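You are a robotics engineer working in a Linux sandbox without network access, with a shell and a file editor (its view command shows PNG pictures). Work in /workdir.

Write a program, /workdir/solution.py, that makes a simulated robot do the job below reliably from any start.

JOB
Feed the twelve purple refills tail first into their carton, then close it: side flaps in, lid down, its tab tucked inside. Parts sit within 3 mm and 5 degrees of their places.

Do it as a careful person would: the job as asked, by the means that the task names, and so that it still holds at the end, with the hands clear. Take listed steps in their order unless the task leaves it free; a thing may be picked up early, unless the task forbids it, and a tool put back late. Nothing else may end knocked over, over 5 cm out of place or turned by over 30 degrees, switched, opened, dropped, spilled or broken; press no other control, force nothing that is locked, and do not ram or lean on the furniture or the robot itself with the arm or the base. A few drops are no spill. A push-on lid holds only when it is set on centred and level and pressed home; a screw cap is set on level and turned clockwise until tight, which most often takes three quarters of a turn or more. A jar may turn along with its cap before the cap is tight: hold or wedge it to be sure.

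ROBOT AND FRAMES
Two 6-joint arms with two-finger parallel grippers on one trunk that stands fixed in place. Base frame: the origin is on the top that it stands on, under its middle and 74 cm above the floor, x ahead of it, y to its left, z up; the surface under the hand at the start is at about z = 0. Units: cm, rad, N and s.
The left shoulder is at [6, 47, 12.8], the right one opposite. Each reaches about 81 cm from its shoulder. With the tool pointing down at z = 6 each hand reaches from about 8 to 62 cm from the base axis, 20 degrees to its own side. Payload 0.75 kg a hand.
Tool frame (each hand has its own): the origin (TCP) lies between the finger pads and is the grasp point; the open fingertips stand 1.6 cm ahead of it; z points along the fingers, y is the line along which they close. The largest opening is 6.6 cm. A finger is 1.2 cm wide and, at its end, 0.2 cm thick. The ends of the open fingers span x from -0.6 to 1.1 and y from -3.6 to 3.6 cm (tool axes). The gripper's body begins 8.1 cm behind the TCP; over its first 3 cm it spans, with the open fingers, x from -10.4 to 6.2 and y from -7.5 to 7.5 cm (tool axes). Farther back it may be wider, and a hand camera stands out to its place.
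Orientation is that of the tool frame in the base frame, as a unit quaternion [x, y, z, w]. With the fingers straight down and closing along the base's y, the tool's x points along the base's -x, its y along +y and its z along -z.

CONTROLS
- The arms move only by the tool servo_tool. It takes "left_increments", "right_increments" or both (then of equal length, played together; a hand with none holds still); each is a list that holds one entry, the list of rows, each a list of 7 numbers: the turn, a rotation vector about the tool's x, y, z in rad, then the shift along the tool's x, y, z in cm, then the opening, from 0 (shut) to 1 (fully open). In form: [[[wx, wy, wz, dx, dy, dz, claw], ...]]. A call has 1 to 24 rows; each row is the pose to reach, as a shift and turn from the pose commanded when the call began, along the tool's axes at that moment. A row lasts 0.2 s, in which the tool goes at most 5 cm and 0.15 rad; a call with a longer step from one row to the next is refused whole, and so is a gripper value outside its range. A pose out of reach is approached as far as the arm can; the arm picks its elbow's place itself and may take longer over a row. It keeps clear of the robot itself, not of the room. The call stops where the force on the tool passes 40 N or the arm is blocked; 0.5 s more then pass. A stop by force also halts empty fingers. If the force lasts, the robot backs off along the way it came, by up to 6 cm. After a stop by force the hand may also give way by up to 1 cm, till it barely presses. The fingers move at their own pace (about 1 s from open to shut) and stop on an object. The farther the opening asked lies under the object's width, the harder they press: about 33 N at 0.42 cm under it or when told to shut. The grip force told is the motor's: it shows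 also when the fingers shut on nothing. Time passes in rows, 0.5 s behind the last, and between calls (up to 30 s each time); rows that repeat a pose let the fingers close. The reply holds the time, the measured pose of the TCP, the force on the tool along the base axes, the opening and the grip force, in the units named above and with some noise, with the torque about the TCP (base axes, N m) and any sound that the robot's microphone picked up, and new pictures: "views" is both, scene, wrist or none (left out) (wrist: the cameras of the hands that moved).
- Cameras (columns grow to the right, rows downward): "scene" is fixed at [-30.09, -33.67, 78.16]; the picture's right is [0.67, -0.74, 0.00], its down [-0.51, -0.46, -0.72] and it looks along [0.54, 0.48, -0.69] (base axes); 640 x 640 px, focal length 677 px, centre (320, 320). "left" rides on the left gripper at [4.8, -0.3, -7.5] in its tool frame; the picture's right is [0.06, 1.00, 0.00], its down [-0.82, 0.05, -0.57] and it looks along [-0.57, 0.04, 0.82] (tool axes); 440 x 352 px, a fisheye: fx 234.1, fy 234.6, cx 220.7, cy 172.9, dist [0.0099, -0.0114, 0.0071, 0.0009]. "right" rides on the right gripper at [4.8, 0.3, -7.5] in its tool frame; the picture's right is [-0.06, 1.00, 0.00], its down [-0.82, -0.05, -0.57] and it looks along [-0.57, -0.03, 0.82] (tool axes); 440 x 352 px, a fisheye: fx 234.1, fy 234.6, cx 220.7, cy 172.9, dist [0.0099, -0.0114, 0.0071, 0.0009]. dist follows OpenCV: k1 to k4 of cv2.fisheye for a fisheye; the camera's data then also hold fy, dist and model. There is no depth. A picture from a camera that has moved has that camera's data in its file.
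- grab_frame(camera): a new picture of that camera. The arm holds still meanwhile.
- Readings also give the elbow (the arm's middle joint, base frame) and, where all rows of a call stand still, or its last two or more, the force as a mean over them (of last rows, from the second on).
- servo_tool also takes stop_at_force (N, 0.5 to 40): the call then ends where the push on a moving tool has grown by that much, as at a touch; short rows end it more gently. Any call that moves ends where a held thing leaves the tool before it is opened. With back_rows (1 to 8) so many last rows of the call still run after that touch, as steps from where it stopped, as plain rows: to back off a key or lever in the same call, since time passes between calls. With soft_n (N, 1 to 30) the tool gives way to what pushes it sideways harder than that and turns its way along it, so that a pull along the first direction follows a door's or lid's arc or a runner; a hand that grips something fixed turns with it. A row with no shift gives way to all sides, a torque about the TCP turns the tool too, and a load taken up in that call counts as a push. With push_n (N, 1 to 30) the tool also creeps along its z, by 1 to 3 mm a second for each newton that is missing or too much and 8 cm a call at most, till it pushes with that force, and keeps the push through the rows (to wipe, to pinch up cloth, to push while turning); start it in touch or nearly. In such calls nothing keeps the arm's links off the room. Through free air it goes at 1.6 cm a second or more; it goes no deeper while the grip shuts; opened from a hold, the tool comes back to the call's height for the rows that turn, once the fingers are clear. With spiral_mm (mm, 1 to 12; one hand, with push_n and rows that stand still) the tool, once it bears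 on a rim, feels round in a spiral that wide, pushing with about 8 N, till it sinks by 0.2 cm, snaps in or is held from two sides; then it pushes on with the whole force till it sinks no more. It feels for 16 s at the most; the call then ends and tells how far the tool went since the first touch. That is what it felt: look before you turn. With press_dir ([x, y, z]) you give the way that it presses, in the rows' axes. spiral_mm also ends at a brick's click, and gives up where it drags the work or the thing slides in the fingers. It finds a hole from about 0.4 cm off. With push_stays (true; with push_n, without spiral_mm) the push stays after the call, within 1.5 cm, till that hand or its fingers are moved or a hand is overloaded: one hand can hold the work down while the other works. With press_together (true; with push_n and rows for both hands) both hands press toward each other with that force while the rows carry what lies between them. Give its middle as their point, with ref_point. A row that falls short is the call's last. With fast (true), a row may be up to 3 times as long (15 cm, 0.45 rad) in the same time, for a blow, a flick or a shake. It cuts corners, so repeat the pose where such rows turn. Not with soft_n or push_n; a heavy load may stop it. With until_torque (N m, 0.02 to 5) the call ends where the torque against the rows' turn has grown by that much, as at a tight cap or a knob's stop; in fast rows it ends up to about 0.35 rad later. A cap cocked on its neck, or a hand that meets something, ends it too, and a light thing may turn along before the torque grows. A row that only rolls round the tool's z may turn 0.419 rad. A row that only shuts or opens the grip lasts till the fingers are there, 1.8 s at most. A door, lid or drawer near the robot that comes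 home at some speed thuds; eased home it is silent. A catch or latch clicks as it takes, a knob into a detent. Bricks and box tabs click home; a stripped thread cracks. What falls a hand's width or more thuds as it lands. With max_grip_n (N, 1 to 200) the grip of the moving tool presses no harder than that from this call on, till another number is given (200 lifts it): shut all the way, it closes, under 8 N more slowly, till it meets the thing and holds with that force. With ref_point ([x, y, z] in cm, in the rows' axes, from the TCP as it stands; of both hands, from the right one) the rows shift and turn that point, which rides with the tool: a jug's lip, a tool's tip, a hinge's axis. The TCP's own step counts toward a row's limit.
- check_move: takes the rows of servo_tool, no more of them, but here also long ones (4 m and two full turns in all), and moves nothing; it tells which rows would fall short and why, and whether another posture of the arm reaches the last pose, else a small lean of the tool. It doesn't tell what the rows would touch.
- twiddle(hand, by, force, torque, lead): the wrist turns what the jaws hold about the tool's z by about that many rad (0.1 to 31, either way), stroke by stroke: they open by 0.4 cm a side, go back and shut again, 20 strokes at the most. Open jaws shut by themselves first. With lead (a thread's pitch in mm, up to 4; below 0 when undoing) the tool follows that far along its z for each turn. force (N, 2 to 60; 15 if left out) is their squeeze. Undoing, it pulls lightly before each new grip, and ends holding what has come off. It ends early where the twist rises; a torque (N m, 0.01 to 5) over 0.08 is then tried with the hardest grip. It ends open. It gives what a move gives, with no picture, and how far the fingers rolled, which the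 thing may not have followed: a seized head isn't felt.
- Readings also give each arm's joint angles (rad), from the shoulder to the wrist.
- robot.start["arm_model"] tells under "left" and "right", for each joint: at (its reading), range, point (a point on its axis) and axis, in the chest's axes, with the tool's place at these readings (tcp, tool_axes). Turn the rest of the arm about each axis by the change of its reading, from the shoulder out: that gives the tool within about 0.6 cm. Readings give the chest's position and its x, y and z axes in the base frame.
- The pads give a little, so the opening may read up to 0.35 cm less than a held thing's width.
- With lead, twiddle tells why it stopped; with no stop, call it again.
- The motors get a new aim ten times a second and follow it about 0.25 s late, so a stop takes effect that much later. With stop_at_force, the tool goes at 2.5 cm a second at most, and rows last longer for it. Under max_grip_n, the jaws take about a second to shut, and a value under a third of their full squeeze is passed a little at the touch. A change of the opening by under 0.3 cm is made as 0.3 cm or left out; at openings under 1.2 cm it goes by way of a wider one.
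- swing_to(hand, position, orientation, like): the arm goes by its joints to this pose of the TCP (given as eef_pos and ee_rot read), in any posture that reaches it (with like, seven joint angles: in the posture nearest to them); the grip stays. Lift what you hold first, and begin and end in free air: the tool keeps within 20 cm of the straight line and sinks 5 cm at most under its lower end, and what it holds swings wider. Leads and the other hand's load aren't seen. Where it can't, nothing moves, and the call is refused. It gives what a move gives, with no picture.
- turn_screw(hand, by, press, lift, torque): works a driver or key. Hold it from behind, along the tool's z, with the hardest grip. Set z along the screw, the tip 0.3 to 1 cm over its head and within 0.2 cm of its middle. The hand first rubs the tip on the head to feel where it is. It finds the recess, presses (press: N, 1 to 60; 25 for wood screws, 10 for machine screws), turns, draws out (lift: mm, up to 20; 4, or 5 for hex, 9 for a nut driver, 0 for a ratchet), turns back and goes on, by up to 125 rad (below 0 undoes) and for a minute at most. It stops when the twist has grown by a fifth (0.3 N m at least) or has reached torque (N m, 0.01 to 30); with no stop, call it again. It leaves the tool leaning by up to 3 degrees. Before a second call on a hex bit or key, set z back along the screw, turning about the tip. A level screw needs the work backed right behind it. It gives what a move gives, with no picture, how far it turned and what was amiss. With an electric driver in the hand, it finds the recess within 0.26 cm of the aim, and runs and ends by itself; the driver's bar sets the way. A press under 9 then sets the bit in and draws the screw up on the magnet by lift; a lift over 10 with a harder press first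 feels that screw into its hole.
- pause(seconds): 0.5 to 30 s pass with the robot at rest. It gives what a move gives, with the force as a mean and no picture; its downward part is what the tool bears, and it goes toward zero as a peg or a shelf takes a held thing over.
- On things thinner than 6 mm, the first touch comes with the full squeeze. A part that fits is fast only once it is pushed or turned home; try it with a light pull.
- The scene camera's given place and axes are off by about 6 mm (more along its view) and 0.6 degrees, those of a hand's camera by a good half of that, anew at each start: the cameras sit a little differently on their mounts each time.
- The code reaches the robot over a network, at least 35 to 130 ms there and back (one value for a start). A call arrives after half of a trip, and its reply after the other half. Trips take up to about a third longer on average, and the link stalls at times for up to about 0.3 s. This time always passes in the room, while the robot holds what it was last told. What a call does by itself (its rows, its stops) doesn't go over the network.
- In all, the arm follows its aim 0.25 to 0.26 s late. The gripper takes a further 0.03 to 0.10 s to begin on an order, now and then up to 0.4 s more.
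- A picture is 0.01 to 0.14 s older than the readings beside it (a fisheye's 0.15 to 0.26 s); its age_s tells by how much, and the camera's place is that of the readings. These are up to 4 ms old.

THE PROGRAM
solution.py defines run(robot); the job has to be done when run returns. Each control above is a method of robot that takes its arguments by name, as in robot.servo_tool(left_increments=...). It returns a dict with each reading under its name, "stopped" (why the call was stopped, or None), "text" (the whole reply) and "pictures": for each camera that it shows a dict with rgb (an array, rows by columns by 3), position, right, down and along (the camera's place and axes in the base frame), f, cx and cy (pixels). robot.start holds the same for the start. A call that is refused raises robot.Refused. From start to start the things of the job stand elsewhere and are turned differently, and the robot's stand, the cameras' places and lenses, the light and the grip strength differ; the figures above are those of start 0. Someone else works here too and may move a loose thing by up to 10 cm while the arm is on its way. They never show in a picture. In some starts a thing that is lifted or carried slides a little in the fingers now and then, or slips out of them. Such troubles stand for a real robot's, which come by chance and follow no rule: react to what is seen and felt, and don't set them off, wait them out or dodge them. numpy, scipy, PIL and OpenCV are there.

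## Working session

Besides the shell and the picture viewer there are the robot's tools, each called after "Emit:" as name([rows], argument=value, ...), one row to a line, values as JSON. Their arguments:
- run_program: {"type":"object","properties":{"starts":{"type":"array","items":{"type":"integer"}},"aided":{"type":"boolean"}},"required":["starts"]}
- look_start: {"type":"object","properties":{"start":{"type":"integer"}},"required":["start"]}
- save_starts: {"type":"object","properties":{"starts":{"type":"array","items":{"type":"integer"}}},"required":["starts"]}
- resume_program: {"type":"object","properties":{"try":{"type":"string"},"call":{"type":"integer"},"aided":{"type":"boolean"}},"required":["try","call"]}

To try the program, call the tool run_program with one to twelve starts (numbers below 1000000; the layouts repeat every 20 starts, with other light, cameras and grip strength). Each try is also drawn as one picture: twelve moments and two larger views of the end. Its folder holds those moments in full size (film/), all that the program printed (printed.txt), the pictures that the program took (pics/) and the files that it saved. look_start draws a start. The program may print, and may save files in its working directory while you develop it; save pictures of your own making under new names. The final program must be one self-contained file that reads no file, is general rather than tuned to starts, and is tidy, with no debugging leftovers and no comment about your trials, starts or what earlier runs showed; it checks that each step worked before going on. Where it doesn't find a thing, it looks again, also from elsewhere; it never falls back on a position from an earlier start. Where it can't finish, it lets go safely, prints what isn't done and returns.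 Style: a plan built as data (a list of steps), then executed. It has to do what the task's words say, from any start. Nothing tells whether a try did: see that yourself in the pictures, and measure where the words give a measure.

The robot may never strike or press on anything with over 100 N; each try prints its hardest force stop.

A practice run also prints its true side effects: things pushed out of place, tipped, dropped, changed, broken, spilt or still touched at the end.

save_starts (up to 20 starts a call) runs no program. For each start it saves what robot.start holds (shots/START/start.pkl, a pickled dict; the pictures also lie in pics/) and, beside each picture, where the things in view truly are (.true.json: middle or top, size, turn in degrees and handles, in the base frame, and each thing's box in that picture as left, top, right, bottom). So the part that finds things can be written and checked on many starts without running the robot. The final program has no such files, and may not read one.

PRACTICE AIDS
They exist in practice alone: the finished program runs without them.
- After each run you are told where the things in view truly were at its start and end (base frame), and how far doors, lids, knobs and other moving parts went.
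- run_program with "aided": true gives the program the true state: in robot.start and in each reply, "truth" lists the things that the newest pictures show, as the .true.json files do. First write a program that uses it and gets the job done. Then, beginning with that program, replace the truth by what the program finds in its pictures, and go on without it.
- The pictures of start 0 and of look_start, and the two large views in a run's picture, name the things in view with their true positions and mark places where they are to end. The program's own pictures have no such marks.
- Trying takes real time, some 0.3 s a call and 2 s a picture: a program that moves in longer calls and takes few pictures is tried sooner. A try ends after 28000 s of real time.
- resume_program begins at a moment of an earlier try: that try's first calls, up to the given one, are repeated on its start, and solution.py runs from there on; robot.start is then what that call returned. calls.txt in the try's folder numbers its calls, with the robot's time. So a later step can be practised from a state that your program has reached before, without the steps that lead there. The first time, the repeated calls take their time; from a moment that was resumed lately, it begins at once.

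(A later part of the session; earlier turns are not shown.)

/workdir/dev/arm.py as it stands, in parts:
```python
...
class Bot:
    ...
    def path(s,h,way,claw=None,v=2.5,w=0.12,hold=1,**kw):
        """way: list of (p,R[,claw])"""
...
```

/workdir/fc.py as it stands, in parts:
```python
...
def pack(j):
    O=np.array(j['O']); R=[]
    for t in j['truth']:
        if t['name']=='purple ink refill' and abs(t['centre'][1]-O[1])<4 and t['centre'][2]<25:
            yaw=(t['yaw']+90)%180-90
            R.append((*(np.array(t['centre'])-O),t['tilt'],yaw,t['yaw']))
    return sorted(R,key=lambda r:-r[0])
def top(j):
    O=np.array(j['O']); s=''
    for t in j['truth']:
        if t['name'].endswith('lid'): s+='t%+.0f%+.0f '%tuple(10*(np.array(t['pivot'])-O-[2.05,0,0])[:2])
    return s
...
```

View /workdir/v/a.png

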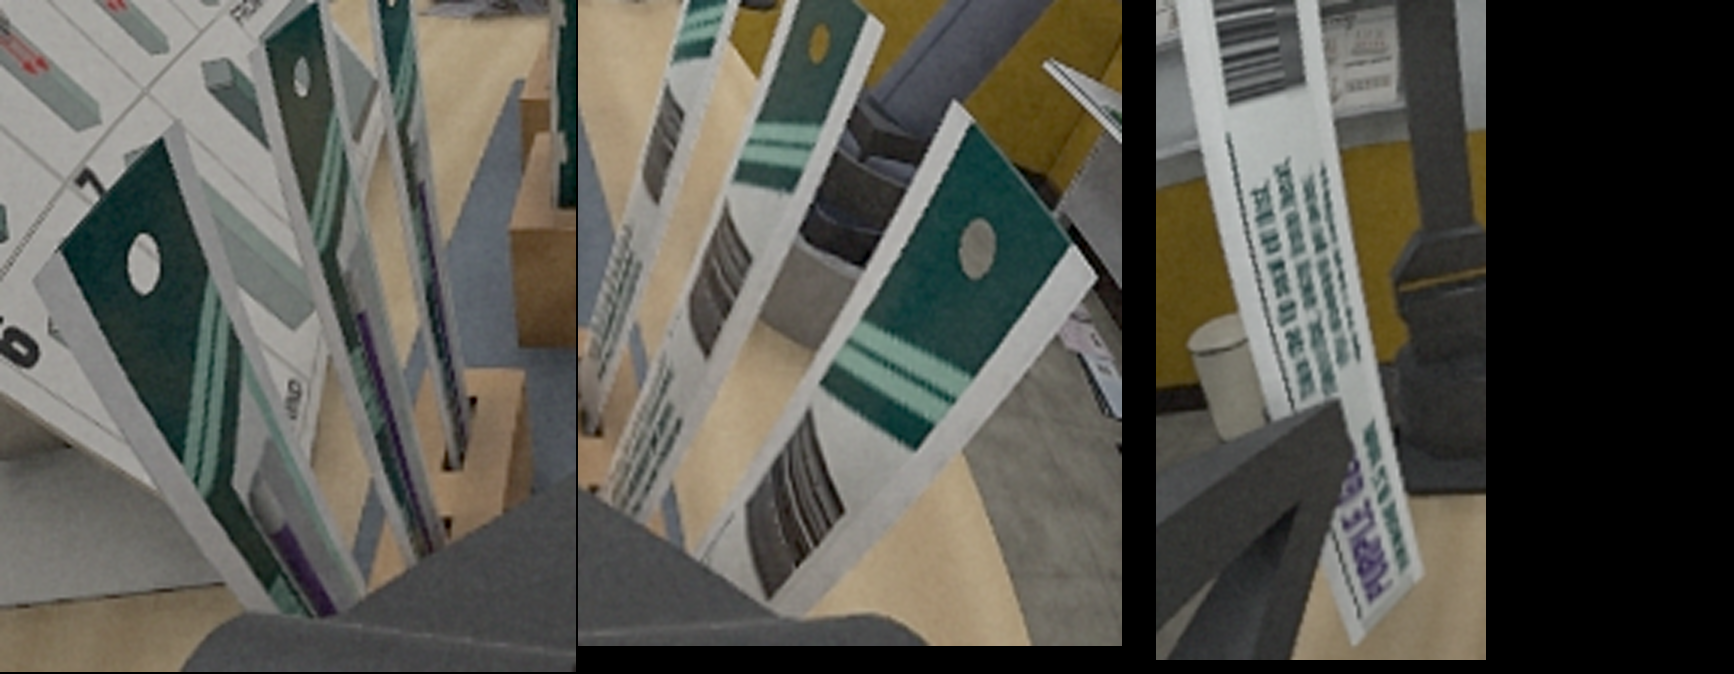

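```bash
cd /workdir; python3 - <<'E'
import glob,json,os
from fc import pack,top
def s(j):
    R=pack(j); return top(j)+''.join('.' if r[3]==90 else str(min(9,abs(90-r[3]))) for r in R)+' '+' '.join('%.1f'%r[0] for r in R)
for d in ('076_start1021','077_start1021','059_start1021','059_start1626'):
    f='runs/'+d+'/truth.txt'
    if not os.path.exists(f): continue
    print(d); last=None
    J=[json.loads(l) for l in open(f)]
    if d[:3]=='059': J=J[-8:]
    for j in J:
        t=s(j)
        if t!=last and (j['tag'].startswith(('feed','end')) or j['n']>430 or d[:3]!='076'): print(' ',j['n'],j['tag'][:14],t)
        last=t
E
cat src/e53.py src/e54.py | cut -c1-220; ls runs/077*; ls -d runs/06[89]* runs/07*
```

```text
076_start1021
  568 lower_lid568 t-0-1 122222223223 1.8 1.6 1.0 1.0 0.4 0.3 -0.2 -0.3 -0.8 -1.0 -1.5 -1.6
  572 lower_lid572 t-4+0 ...111111111 1.7 1.4 0.9 0.8 0.2 0.2 -0.3 -0.5 -1.0 -1.1 -1.6 -2.2
  581 meet_lid581 t-7-1 443433333332 1.2 0.9 0.3 0.3 -0.3 -0.3 -0.9 -1.0 -1.5 -1.6 -2.1 -2.3
  585 lower_lid585 t-4-1 333323222222 1.2 1.0 0.4 0.4 -0.2 -0.3 -0.8 -0.9 -1.4 -1.5 -2.0 -2.2
  587 press_lid587 t+0-1 112222233333 2.0 1.7 1.2 1.1 0.5 0.5 0.0 -0.2 -0.7 -0.8 -1.3 -1.4
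  589 press_lid589 t+0-1 122222233333 2.0 1.7 1.2 1.1 0.5 0.5 0.0 -0.2 -0.7 -0.8 -1.3 -1.4
  603 meet_lid603 t+0-1 112222233333 2.0 1.7 1.2 1.1 0.5 0.5 0.0 -0.2 -0.7 -0.8 -1.3 -1.4
  623 pinch_tab623 t-0-1 .11112222222 1.8 1.6 1.1 1.0 0.4 0.4 -0.2 -0.3 -0.8 -1.0 -1.4 -1.6
  625 pinch_tab625 t-5+0 433333322222 1.2 0.9 0.4 0.4 -0.3 -0.3 -0.8 -0.9 -1.5 -1.6 -2.1 -2.2
  629 pinch_tab629 t+0+0 22121111111. 1.4 1.2 0.6 0.6 0.0 0.0 -0.6 -0.7 -1.2 -1.3 -1.8 -2.0
  631 fake_tuck631 t+0+0 22222111111. 1.4 1.2 0.6 0.6 0.0 0.0 -0.6 -0.7 -1.2 -1.3 -1.8 -2.0
  634 fake_tuck634 t+0+0 ............ 1.8 1.5 0.9 0.8 0.1 0.1 -0.4 -0.6 -1.2 -1.2 -1.8 -2.0
  636 fake_tuck636 t+0+0 ............ 1.8 1.4 0.9 0.8 0.1 0.1 -0.4 -0.6 -1.2 -1.2 -1.8 -2.0
  645 open t+0+0 ............ 1.8 1.5 0.9 0.8 0.2 0.1 -0.4 -0.6 -1.2 -1.2 -1.8 -2.0
  651 end t+0+0 ............ 1.8 1.5 0.9 0.8 0.1 0.1 -0.4 -0.6 -1.2 -1.2 -1.8 -2.0
059_start1021
  453 feed refill 11 t-0-1 11122222233 2.0 1.7 1.4 1.2 0.9 0.5 0.1 -0.1 -0.5 -0.8 -1.1
  471 down t-0-1 11122222233. 2.0 1.7 1.4 1.2 0.9 0.5 0.1 -0.1 -0.5 -0.8 -1.1 -2.0
  474 bring t-0+0 ...1......11 1.9 1.7 1.3 1.1 0.7 0.3 -0.1 -0.4 -0.7 -1.1 -1.4 -2.0
  478 creep t-0+0 ............ 1.9 1.7 1.3 1.1 0.7 0.4 -0.1 -0.3 -0.7 -1.1 -1.3 -2.0
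  484 held feed refi t-0+0 ............ 1.9 1.7 1.3 1.1 0.7 0.4 -0.1 -0.3 -0.7 -1.0 -1.3 -1.7
  489 feed refill 12 t-0+0 ............ 1.9 1.7 1.3 1.1 0.7 0.4 -0.1 -0.3 -0.7 -1.0 -1.3 -1.8
059_start1626
  46 down t+0-1 1 1.2
  50 bring t+0-1 1 1.3
  57 held feed refi t+1-1 1 1.9
  62 feed refill 1 t+0-1 9 -0.2
D.trace=False
def rows(tag):
    dump(tag)
def show(cell,attempt,tag):
    arm=cell.arms['left']
    for y,z in ((-1,27),(0.5,24.5)):
        arm.move(steep(arm,-0.5,y,z+1.5),opening=5.3); arm.move(steep(arm,-0.5,y,z),speed=1); cell.call('pause',seconds=1)
        keep(arm,arm.look(),'fill'); dump(tag)
    arm.move(steep(arm,0,0,27),steep(arm,0,12,27))
_gl=Arm.glide
def glide(self,*a,**k):
    _gl(self,*a,**k); self.cell.picture(self.name); dump(sys._getframe(1).f_code.co_name+str(D.n))
Arm.glide=glide
def fake_tuck(cell,attempt):
    left, right = cell.arms.values()
    left.move(steep(left, 0, 12, 28), opening=OPENING)
    hold_lid(right, 1.4)
    with suppress(Trouble): pinch_tab(left, right, .5)
    left.glide(astride(left, -3.5, 1.5, 6.6, 12), 6.6, pressing=True)
    left.move(steep(left, 0, 4, 27), opening=OPENING, max_grip_n=200)
    right.glide(flat(right, -1.0, 1.2, 0.9))
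    right.glide(flat(right, -1.2, 1.2, 3), pressing=True)
    stand_by(right)
    view_from_above(left); dump('after')
    left.move(steep(left, 0, 12, 28), opening=OPENING)
def reopen(cell,attempt):
    left, right = cell.arms.values()
    right.move(flat(right,-3.5,5,1.3),opening=0); right.move(flat(right,-3.5,1.2,1.0),speed=1)
    right.move(flat(right,-1,1.2,1.3),flat(right,1,1.2,2.2),flat(right,2.8,1.2,2.2),speed=.3)
    cell.picture('right'); dump('open')
    right.move(flat(right,0,1.2,3),speed=.2); stand_by(right)
PLAN[19:]=[Step('fake',fake_tuck,(),1),Step('reopen',reopen,(),1),Step('show',show,('end',),1)]
def cycles(cell,attempt,hand):
    arm=cell.arms[hand]; out=-arm.side; rng=np.random.default_rng(1)
    arm.move(steep(arm,0,10,29),steep(arm,-0.5,0,26),opening=0); arm.move(steep(arm,0,-0.5,23.5),speed=.5)
    p0,R0=arm.aim; A=cell.axes
    for tag,(back,n,rest) in enumerate([((-.9,-.2*out,1.6),4,2),((-.9,-.5*out,1.6),4,2),((-.9,0,1.6),4,2),((-.9,-.2*out,1.6),10,2)]):
        for i in range(14):
            s=rng.uniform(-.2,.2,3); b=np.array(back)
            way=[s+b*.5,s+b,s+b]+[s+b*t for t in np.linspace(1,0,n+1)[1:]]+[s]*rest
            arm.play([(p0+A@w,R0,arm.slack) for w in way]); p,R=arm.pose()
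            log('cyc',json.dumps(dict(hand=hand,tag=tag,s=s.tolist(),p=p.tolist(),w=turn_of(R@arm.tilted(STEEP).T).tolist(),j=arm.joints().tolist())))
    arm.move(steep(arm,0,0,27),steep(arm,0,24,28))
PLAN[4:]=[Step('sweep',cycles,('left',),1),Step('sweep',cycles,('right',),1)]
calls.txt
cyc.txt
film
film.png
log.txt
printed.txt
solution.py
state_4_27.txt
runs/068_start1021
runs/069_start1021
runs/070_start1021
runs/071_start1021
runs/072_start1021
runs/072_start1384
runs/072_start3013
runs/073_start1021
runs/074_start1021
runs/075_start1021
runs/075_start1384
runs/075_start3013
runs/076_start1021
runs/077_start1021
runs/078_start1021
runs/079_start1021
runs/079_start1384
```

```bash
cd /workdir; ls; wc -l src/*.py; cat mk.sh
```

```text
__pycache__
ba.pkl
ba.py
cl.sh
cy.py
dev
dump.py
fc.py
fl.py
fs.py
ft.py
fu.py
hs.py
ik.py
lib.py
mk.sh
mont.py
ob2.py
obs.py
ov.py
pics
pv.py
runs
shots
show.py
sim1.py
solution.py
src
src_old1
src_old2
src_old3
st.sh
start0
sw.py
sx.py
sy.py
t1.py
t10.py
t11.py
t12.py
t13.py
t14.py
t15.py
t16.py
t17.py
t18.py
t19.py
t2.py
t20.py
t21.py
t22.py
t23.py
t24.py
t25.py
t26.py
t27.py
t28.py
t29.py
t3.py
t30.py
t31.py
t32.py
t33.py
t34.py
t35.py
t36.py
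t37.py
t38.py
t39.py
t4.py
t40.py
t41.py
t42.py
t43.py
t44.py
t45.py
t46.py
t47.py
t48.py
t49.py
t5.py
t50.py
t51.py
t6.py
t7.py
t8.py
t9.py
tv.py
v
   126 src/a_geo.py
   193 src/b_board.py
   318 src/c_arm.py
   420 src/d_job.py
    54 src/e10.py
    17 src/e11.py
    42 src/e12.py
    19 src/e13.py
    58 src/e14.py
    59 src/e15.py
     9 src/e16.py
    17 src/e17.py
    18 src/e18.py
    12 src/e19.py
    16 src/e20.py
    15 src/e21.py
    19 src/e22.py
    58 src/e23.py
    85 src/e24.py
    23 src/e25.py
    22 src/e26.py
    13 src/e27.py
    79 src/e28.py
    10 src/e29.py
     1 src/e30.py
     9 src/e31.py
     1 src/e32.py
    16 src/e33.py
    16 src/e34.py
    45 src/e35.py
    56 src/e36.py
    34 src/e37.py
    17 src/e38.py
    14 src/e39.py
    56 src/e40.py
    66 src/e41.py
    22 src/e42.py
    21 src/e43.py
    23 src/e44.py
    10 src/e45.py
    28 src/e46.py
    56 src/e47.py
    22 src/e48.py
    23 src/e49.py
    45 src/e5.py
    55 src/e50.py
    14 src/e51.py
    46 src/e52.py
    32 src/e53.py
    12 src/e54.py
    21 src/e55.py
    67 src/e56.py
     7 src/e57.py
    85 src/e58.py
    15 src/e59.py
    19 src/e60.py
   127 src/e61.py
    25 src/e62.py
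     1 src/e62a.py
    21 src/e63.py
    70 src/e64.py
    77 src/e65.py
    86 src/e66.py
    95 src/e67.py
    94 src/e68.py
    15 src/e69.py
    29 src/e7.py
    34 src/e8.py
    19 src/e9.py
     1 src/s_state.py
    34 src/y_close.py
    20 src/y_fill.py
    29 src/y_ob.py
   114 src/z_dbg.py
  3547 total
#!/bin/sh
cd /workdir/src; cat "$@" > ../solution.py
```

```bash
cd /workdir; cat src/d_job.py
```

```text
# ---------------------------------------------------------------- getting ready

STEEP, FLAT = 40, 68       # degrees by which the fingers lean from straight down


def steep(arm, x, y, z):
    """A pose with y counted toward the arm's own side."""
    return np.array([x, y * arm.side, z], float), arm.tilted(STEEP)


def park(arm):
    arm.move(steep(arm, 0, 25, 29), opening=OPENING)


def find_work(cell, attempt):
    if cell.survey() is None:
        for arm in cell.arms.values():
            arm.move((np.array([30 - 6 * attempt, arm.side * (26 + 6 * attempt), 36]), arm.pose()[1]))
        raise Trouble("the board is not in view")


def take_posture(cell, attempt):
    """Brings each hand over its own racks, in the posture in which it works."""
    for arm in cell.arms.values():
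        p, R = arm.pose()
        arm.move((np.array([8, arm.side * max(22, abs(p[1])), 33]), R))
    for arm in cell.arms.values():
        view = steep(arm, 0, 20 - 3 * attempt, 30 + attempt)
        arm.swing(view)
        arm.calibrate()
        arm.locate()
        arm.settle(view, 0.3)
        arm.look()
    for arm in cell.arms.values():
        park(arm)


def learn_offsets(cell, attempt, hand):
    """Looks at the board from where the hand will let a refill go, and from where it will hold one up."""
    arm = cell.arms[hand]
    arm.move(steep(arm, 0, 10, 29), steep(arm, -1, -1, 27))
    arm.look()
    arm.move(steep(arm, -1, -1, 38.5))
    arm.look()
    park(arm)


# ---------------------------------------------------------------- the refills

GRASP = 18.0               # the height at which a refill is taken from its rack
CARRY = 22.8               # the height at which a refill's tail travels
LEAN = 2.1                 # degrees by which a refill is set down leaning toward the hinge


class Load:
    """A refill that hangs by its head in an arm's fingers: its tail and its axis in the tool frame."""

    def __init__(self, arm, slot):
        self.arm, self.slot = arm, slot
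        p, R = arm.pose()
        self.tail = R.T @ (np.array([*slot, SLOT_FOOT]) - p) * [1, 0, 1]
        self.up = unit(R[2] * [1, 0, 1])

    def where(self):
        p, R = self.arm.pose()
        return p + R @ self.tail, R @ self.up

    def pose(self, tail, lean=0.0):
        R = turn([0, np.radians(lean), 0]) @ axes([0, 0, 1], [0, 1, 0]) @ axes(self.up, self.arm.tilted(STEEP)[1]).T
        return np.asarray(tail, float) - R @ self.tail, R

    def bring(self, goal, within, tries, speed, lean=0.0):
        for _ in range(tries):
            tail, up = self.where()
            if (abs(tail - goal) < within).all() and abs(up[:2] - [np.radians(lean), 0]).max() < 0.011:
                break
            self.arm.move(self.pose(goal, lean), speed=speed)

    def inspect(self, view):
        """Checks in a scene picture that the refill is there and hangs as it was taken."""
        tail, up = self.where()
        angle = swing_of(view, tail + LENGTH * up, up)
        if angle is None and self.arm.width() < 0.08:
            raise Dropped("the fingers hold no refill")
        if angle is not None and abs(angle) > np.radians(3.5):
            swung = turn(self.arm.pose()[1][0] * [0, angle, 0])
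            self.tail, self.up = swung @ self.tail, swung @ self.up
            raise Trouble("the refill has swung in the fingers")


def pick(arm):
    """Draws the outermost refill on the arm's side out of its rack."""
    slot = next((slot for slot in arm.cell.slots if slot[1] * arm.side > 0), None)
    if slot is None:
        raise Trouble("no refill is left in the racks on this side")
    x, y = slot[0], abs(slot[1])
    over, head = steep(arm, x, y + 0.6, 22.3), steep(arm, x, y + 0.6, GRASP)
    arm.move(steep(arm, x, y, 26), over, opening=2.6)
    arm.cell.survey()
    arm.look()
    arm.settle(over, 0.3, 1)
    arm.move(head, speed=1.2)
    arm.settle(head, 0.15, 2)
    arm.look()
    arm.grip(0, 5)
    arm.load = Load(arm, slot)
    arm.cell.slots.remove(slot)
    p, R = arm.pose()
    arm.move((p + [0, 0, 6], R), speed=1.2)


def enter(load, x, y):
    """Carries the refill over the flap, and dips its tail into the mouth at x and y."""
    arm = load.arm
    here = load.where()[0]
    arm.move(load.pose([*here[:2], CARRY]))
    arm.move(load.pose([x, np.clip(here[1], -7, 7), CARRY]), load.pose([x, y, CARRY]))
    arm.move(load.pose([x, y, RIM + 1.4]), speed=1)
    view = arm.cell.survey()
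    arm.look()
    load.inspect(view)
    load.bring([x, y, RIM + 0.8], [0.15, 0.2, 0.6], 6, 1)
    arm.move(load.pose([x, y, RIM - 1.8]), speed=0.5)
    if load.where()[0][2] > RIM - 1.1:
        arm.move(load.pose(load.where()[0] - [0, 0, 0.8]), speed=0.5)
    if load.where()[0][2] > RIM - 1.0:
        raise Trouble("the refill's tail has caught at the mouth")


def lower(load, x, y, height):
    """Slides the refill down in front of the others, and sets its tail over x and y."""
    arm = load.arm
    mouth, low, out = load.where()[0][0], max(x - 0.4, -2.1), np.sign(y)
    middle = mouth + (low - mouth) * (0.5 if low < mouth else 0.3)
    arm.move(load.pose([mouth, 0.9 * out, 17]), load.pose([middle, 1.05 * out, 14], 0.5),
             load.pose([low, 1.1 * out, 8], 1.3), load.pose([low, 1.1 * out, height + 0.9], LEAN), speed=0.8)
    arm.locate()
    load.bring([max(x - 0.25, -2.1), 1.1 * out, height], [0.25, 0.2, 0.3], 3, 0.4, LEAN)
    if load.where()[0][2] > height + 1:
        raise Trouble("the refill does not slide down")
    arm.creep(load.tail, [x, y])


def let_go(arm, tight):
    """Opens a little and draws off. A refill that a tight place holds up is taken again and pushed down."""
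    arm.load = None
    arm.grip(0.8)
    p, R = arm.pose()
    if tight:
        arm.grip(0)
        arm.move((p - [0, 0, 0.9], R), speed=0.5)
        arm.grip(0.8)
    arm.move((p + [0, 0, 2.5], R), speed=1)
    arm.move(steep(arm, 0.3, 0, 26), opening=5.3)
    arm.locate()
    arm.move(steep(arm, 0, 12, 27))


def feed(cell, attempt, hand, mouth, place, height):
    """One refill from its rack to its place, which is in the row across from the hand."""
    arm = cell.arms[hand]
    for other in cell.arms.values():
        if other is not arm and abs(other.pose()[0][1]) < 22:
            park(other)
    try:
        if arm.load is None:
            pick(arm)
        enter(arm.load, max(mouth - 0.3 * attempt, -1.8), -0.6 * arm.side)
    except Dropped:
        cell.slots.insert(0, arm.load.slot)
        arm.load = None
        raise
    with suppress(Dropped):        # from here on, it can only fall into the carton
        lower(arm.load, place, -1.22 * arm.side, height)
    let_go(arm, tight=place < -1.9)


# ---------------------------------------------------------------- the closure

PINCH = 4.45               # the opening that stands the tab upright under the lid


def fingertip(arm, R, x, y, height, opening):
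    """The pose that has the front finger's lowest corner at x and y, and that high over the rim."""
    across = R[:, 1] * np.sign(R[0, 1])
    return np.array([x, y * arm.side, RIM + height]) + across * opening / 2 - R @ TIP, R


def flat(arm, x, y, height, opening=0.0, twist=10):
    """Fingers that come from the side, twisted so that the back one is the higher."""
    return fingertip(arm, arm.tilted(FLAT) @ turn([0, 0, np.radians(twist) * arm.side]), x, y, height, opening)


def astride(arm, x, height, opening, roll):
    """Fingers astride the lid, rolled so that the back one reaches down to the carton's wall."""
    return fingertip(arm, arm.tilted(STEEP, -roll), x, 0, height, opening)


def stand_by(arm):
    arm.move((np.array([0, 14 * arm.side, 27]), arm.tilted(FLAT)), opening=OPENING)


def view_from_above(arm):
    arm.move(steep(arm, 0, -1, 27), opening=OPENING)
    return arm.look()


def fold_flap(cell, attempt, hand, x, opening, twist):
    """Sweeps the flap on the hand's side inward with the front finger, which stays on it."""
    arm = cell.arms[hand]
    stand_by(arm)
    cell.survey()
    arm.look()
    arm.move(flat(arm, -3, 6, 2, OPENING, twist))
    arm.locate()
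    outside, bent, down = (flat(arm, x, y, height, opening, twist) for y, height in ((5, 1.3), (2.3, 1.3), (1.4, 0.55)))
    arm.move(outside, opening=opening)
    arm.locate()
    arm.settle(outside)
    arm.move(bent, speed=0.5)
    arm.move(down, speed=0.5)
    arm.locate()
    arm.settle(down)
    if np.linalg.norm(arm.pose()[0] - down[0]) > 0.7:
        raise Trouble("the finger has not got onto the flap")


def meet_lid(arm):
    """Comes from behind the half-shut lid and leans on it."""
    arm.move(flat(arm, 1.9, 4, 3.4), opening=0)
    arm.move(flat(arm, 1.7, 1.2, 3.3))
    arm.settle(flat(arm, 1.7, 1.2, 3.3))
    arm.glide(flat(arm, 0.1, 1.2, 2.3), pressing=True)


def lid_under(arm):
    """The angle, in degrees, of a lid that leans against the arm's fingertips."""
    p, R = arm.pose()
    x, _, z = p + R @ TIP
    return np.degrees(np.arctan2(z - RIM - 0.33, 2.65 - x))


def press_lid(arm, depth):
    """Presses until the lid lies flat, and takes the hand away."""
    for extra in (0, 0.5, 1):
        arm.glide(flat(arm, -1.2, 1.2, depth - extra), pressing=True)
        if lid_under(arm) < 1.8:
            break
    arm.glide(flat(arm, -1.2, 1.2, 3), pressing=True)
    stand_by(arm)


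def lower_lid(cell, attempt):
    """The left hand's back finger draws the lid over the flaps; the right hand then presses it flat."""
    left, right = cell.arms.values()
    for x, opening, twist in ((-0.6, 4.0, 20), (-0.7, 3.0, 24), (-0.9, 2.1, 24)):
        left.glide(flat(left, x, 1.4, 0.55, opening, twist), opening)
    right.move(flat(right, -0.9, 2.8, 0.9), speed=0.5)
    right.move(flat(right, -0.9, 5, 1.5), speed=1)
    meet_lid(right)
    left.move(flat(left, -0.9, 3, 0.8, 2.8, 24), opening=2.8, speed=0.5)
    left.move(flat(left, -1.2, 5.5, 1.2, 2.8, 24), speed=1)
    right.glide(flat(right, -0.7, 1.2, 1.4), pressing=True)
    press_lid(right, 0.1)
    left.move(steep(left, 0, 7, 27))
    camera = view_from_above(left)
    if lid_angle(camera) > 62 or flap_shows(camera, 1) or flap_shows(camera, -1):
        raise Trouble("the lid does not lie over both flaps")


def hold_lid(arm, height):
    """Holds the lid ajar under the fingertips."""
    arm.move(flat(arm, -3, 6, 3.4, OPENING), opening=OPENING)
    arm.locate()
    meet_lid(arm)
    arm.glide(flat(arm, -0.8, 1.2, height), pressing=True)
    arm.locate()
    arm.settle(flat(arm, -0.8, 1.2, height))


def pinch_tab(arm, holder, overlap):
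    """Squeezes gently from the tab's edge to the back wall, while the holder lets the crease rise.

    The front finger reaches down past a straight tab's edge by overlap, so that its pad takes it.
    """
    above = astride(arm, -3.65, 3.8, OPENING, 15)
    arm.move((above[0] + [0, 4 * arm.side, 0.6], above[1]))
    arm.locate()
    arm.move(above)
    arm.locate()
    arm.settle(above)
    lid = np.radians(lid_under(holder))
    height = np.clip(LID * np.sin(lid) + TAB * np.sin(lid - 0.21) - overlap, 0.5, 1.3)
    beside = astride(arm, -3.55, height, OPENING, 15)
    arm.move(beside, speed=0.8)
    arm.locate()
    arm.settle(beside)
    arm.glide(astride(arm, -2.85, height - 0.15, 5.4, 15), 5.4, pressing=True, max_grip_n=5)
    arm.glide(astride(arm, -2.3, 0.6, PINCH, 13), PINCH, pressing=True)
    for _ in range(4):
        if arm.width() > PINCH + 0.3 and lid_under(holder) < 28:
            p, R = holder.pose()
            holder.move((p + [0, 0, 0.3], R), speed=0.3)
            arm.grip(PINCH, 6)
    if arm.width() > PINCH + 0.3:
        raise Trouble("the tab does not fold")
    arm.glide(astride(arm, -2.1, 0.35, PINCH, 11), PINCH, max_grip_n=1.5)


def sink_tab(arm, pincher):
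    """Lowers the lid until the pinched tab has entered behind the front wall; the pinch then lets go."""
    if lid_under(arm) > 31:
        raise Trouble("the lid stands too high to be pressed")
    arm.glide(flat(arm, -1.0, 1.2, 0.3))
    if lid_under(arm) > 14:
        pincher.grip(PINCH + 0.32)
        arm.glide(flat(arm, -1.0, 1.2, 0), pressing=True)
    if lid_under(arm) > 16:
        raise Trouble("the lid does not go down")
    pincher.glide(astride(pincher, -2.5, 1.5, 5.4, 12), 5.4, pressing=True)
    pincher.move(steep(pincher, 0, 4, 26), opening=OPENING, max_grip_n=200)


def tuck_tab(cell, attempt):
    """The right hand holds the lid ajar, the left pinches the tab under, and the right presses both home."""
    left, right = cell.arms.values()
    height, overlap = (1.4, 0.5) if attempt % 4 == 0 else (1.5, 0.9)     # a tab that was bent before hangs lower
    tucked = attempt > 0 and lid_angle(view_from_above(left)) < 8
    left.move(steep(left, 0, 12, 28), opening=OPENING)
    cell.survey()
    hold_lid(right, height)
    if not tucked:
        pinch_tab(left, right, overlap)
        sink_tab(right, left)
    press_lid(right, -0.3)
    cell.call("pause", seconds=2)
    if lid_angle(view_from_above(left)) > 8:
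        raise Trouble("the lid springs open, so its tab is not inside")


def clear_hands(cell, attempt):
    for arm in cell.arms.values():
        park(arm)


# ---------------------------------------------------------------- the plan

Step = namedtuple("Step", "words action arguments tries")

# The carton fills from the hinge forward, the two rows taking turns to go first.
# Each refill: the hand, the x at which it enters, the x of its tail, and the height it is let go at.
REFILLS = [(("left", "right", "right", "left")[n % 4], min(-0.2, 0.22 - 0.17 * n),
            min(1.0, 1.15 - 0.59 * (n // 2) - 0.2 * (n % 2)), 5.6 if n < 4 else 5.1) for n in range(12)]

PLAN = [
    Step("find the board", find_work, (), 4),
    Step("bring the hands over the racks", take_posture, (), 3),
    Step("sight the carton with the left hand", learn_offsets, ("left",), 3),
    Step("sight the carton with the right hand", learn_offsets, ("right",), 3),
    *(Step(f"feed refill {n + 1}", feed, refill, 5) for n, refill in enumerate(REFILLS)),
    Step("fold in the right flap", fold_flap, ("right", -0.9, 0.0, 10), 3),
    Step("fold in the left flap", fold_flap, ("left", -0.6, OPENING, 16), 3),
    Step("bring the lid down", lower_lid, (), 1),
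    Step("tuck in the tab", tuck_tab, (), 8),
    Step("clear the hands", clear_hands, (), 2),
]


def withdraw(arm):
    """Lifts the hand straight up, clear of the work; an empty hand first loosens its fingers."""
    p, R = arm.pose()
    if arm.load is None:
        arm.grip(min(OPENING, arm.width() + 1), max_grip_n=200)
        lifted = p + [0, 0, max(0.0, 27 - p[2])]
        arm.move((lifted, R), (lifted + [0, 5 * arm.side * (abs(p[1]) < 10), 0], R), speed=1)
    else:
        arm.move((p + [0, 0, max(0.0, CARRY - arm.load.where()[0][2])], R), speed=1)


def put_back(arm):
    """Stands the refill in hand in its rack again."""
    load = arm.load
    here, (x, y) = load.where()[0], load.slot
    arm.move(*(load.pose([*spot, CARRY]) for spot in ((-1, here[1]), (-1, 7 * arm.side), (x, y))))
    arm.move(load.pose([x, y, 7]), speed=1.2)
    arm.creep(load.tail, [x, y])
    arm.move(load.pose([x, y, SLOT_FOOT + 0.5]), speed=0.5)
    arm.load = None
    withdraw(arm)


def carry_out(cell, step):
    """Tries a step until it has worked; False where it never does."""
    for attempt in range(step.tries):
        try:
            step.action(cell, attempt, *step.arguments)
            return True
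        except (Trouble, cell.robot.Refused) as trouble:
            print(f"{step.words}: {trouble}")
        for arm in reversed(cell.arms.values()):
            if arm.name in step.arguments or not step.arguments:
                with suppress(Trouble, cell.robot.Refused):
                    withdraw(arm)
    return False


def run(robot):
    cell = Cell(robot)
    for number, step in enumerate(PLAN):
        if not carry_out(cell, step):
            for arm in cell.arms.values():
                with suppress(Trouble, robot.Refused):
                    withdraw(arm)
                    if arm.load is not None:
                        put_back(arm)
            print("Not done:", "; ".join(left.words for left in PLAN[number:]))
            return
    print("Done: twelve refills are in the carton, and it is closed.")
```

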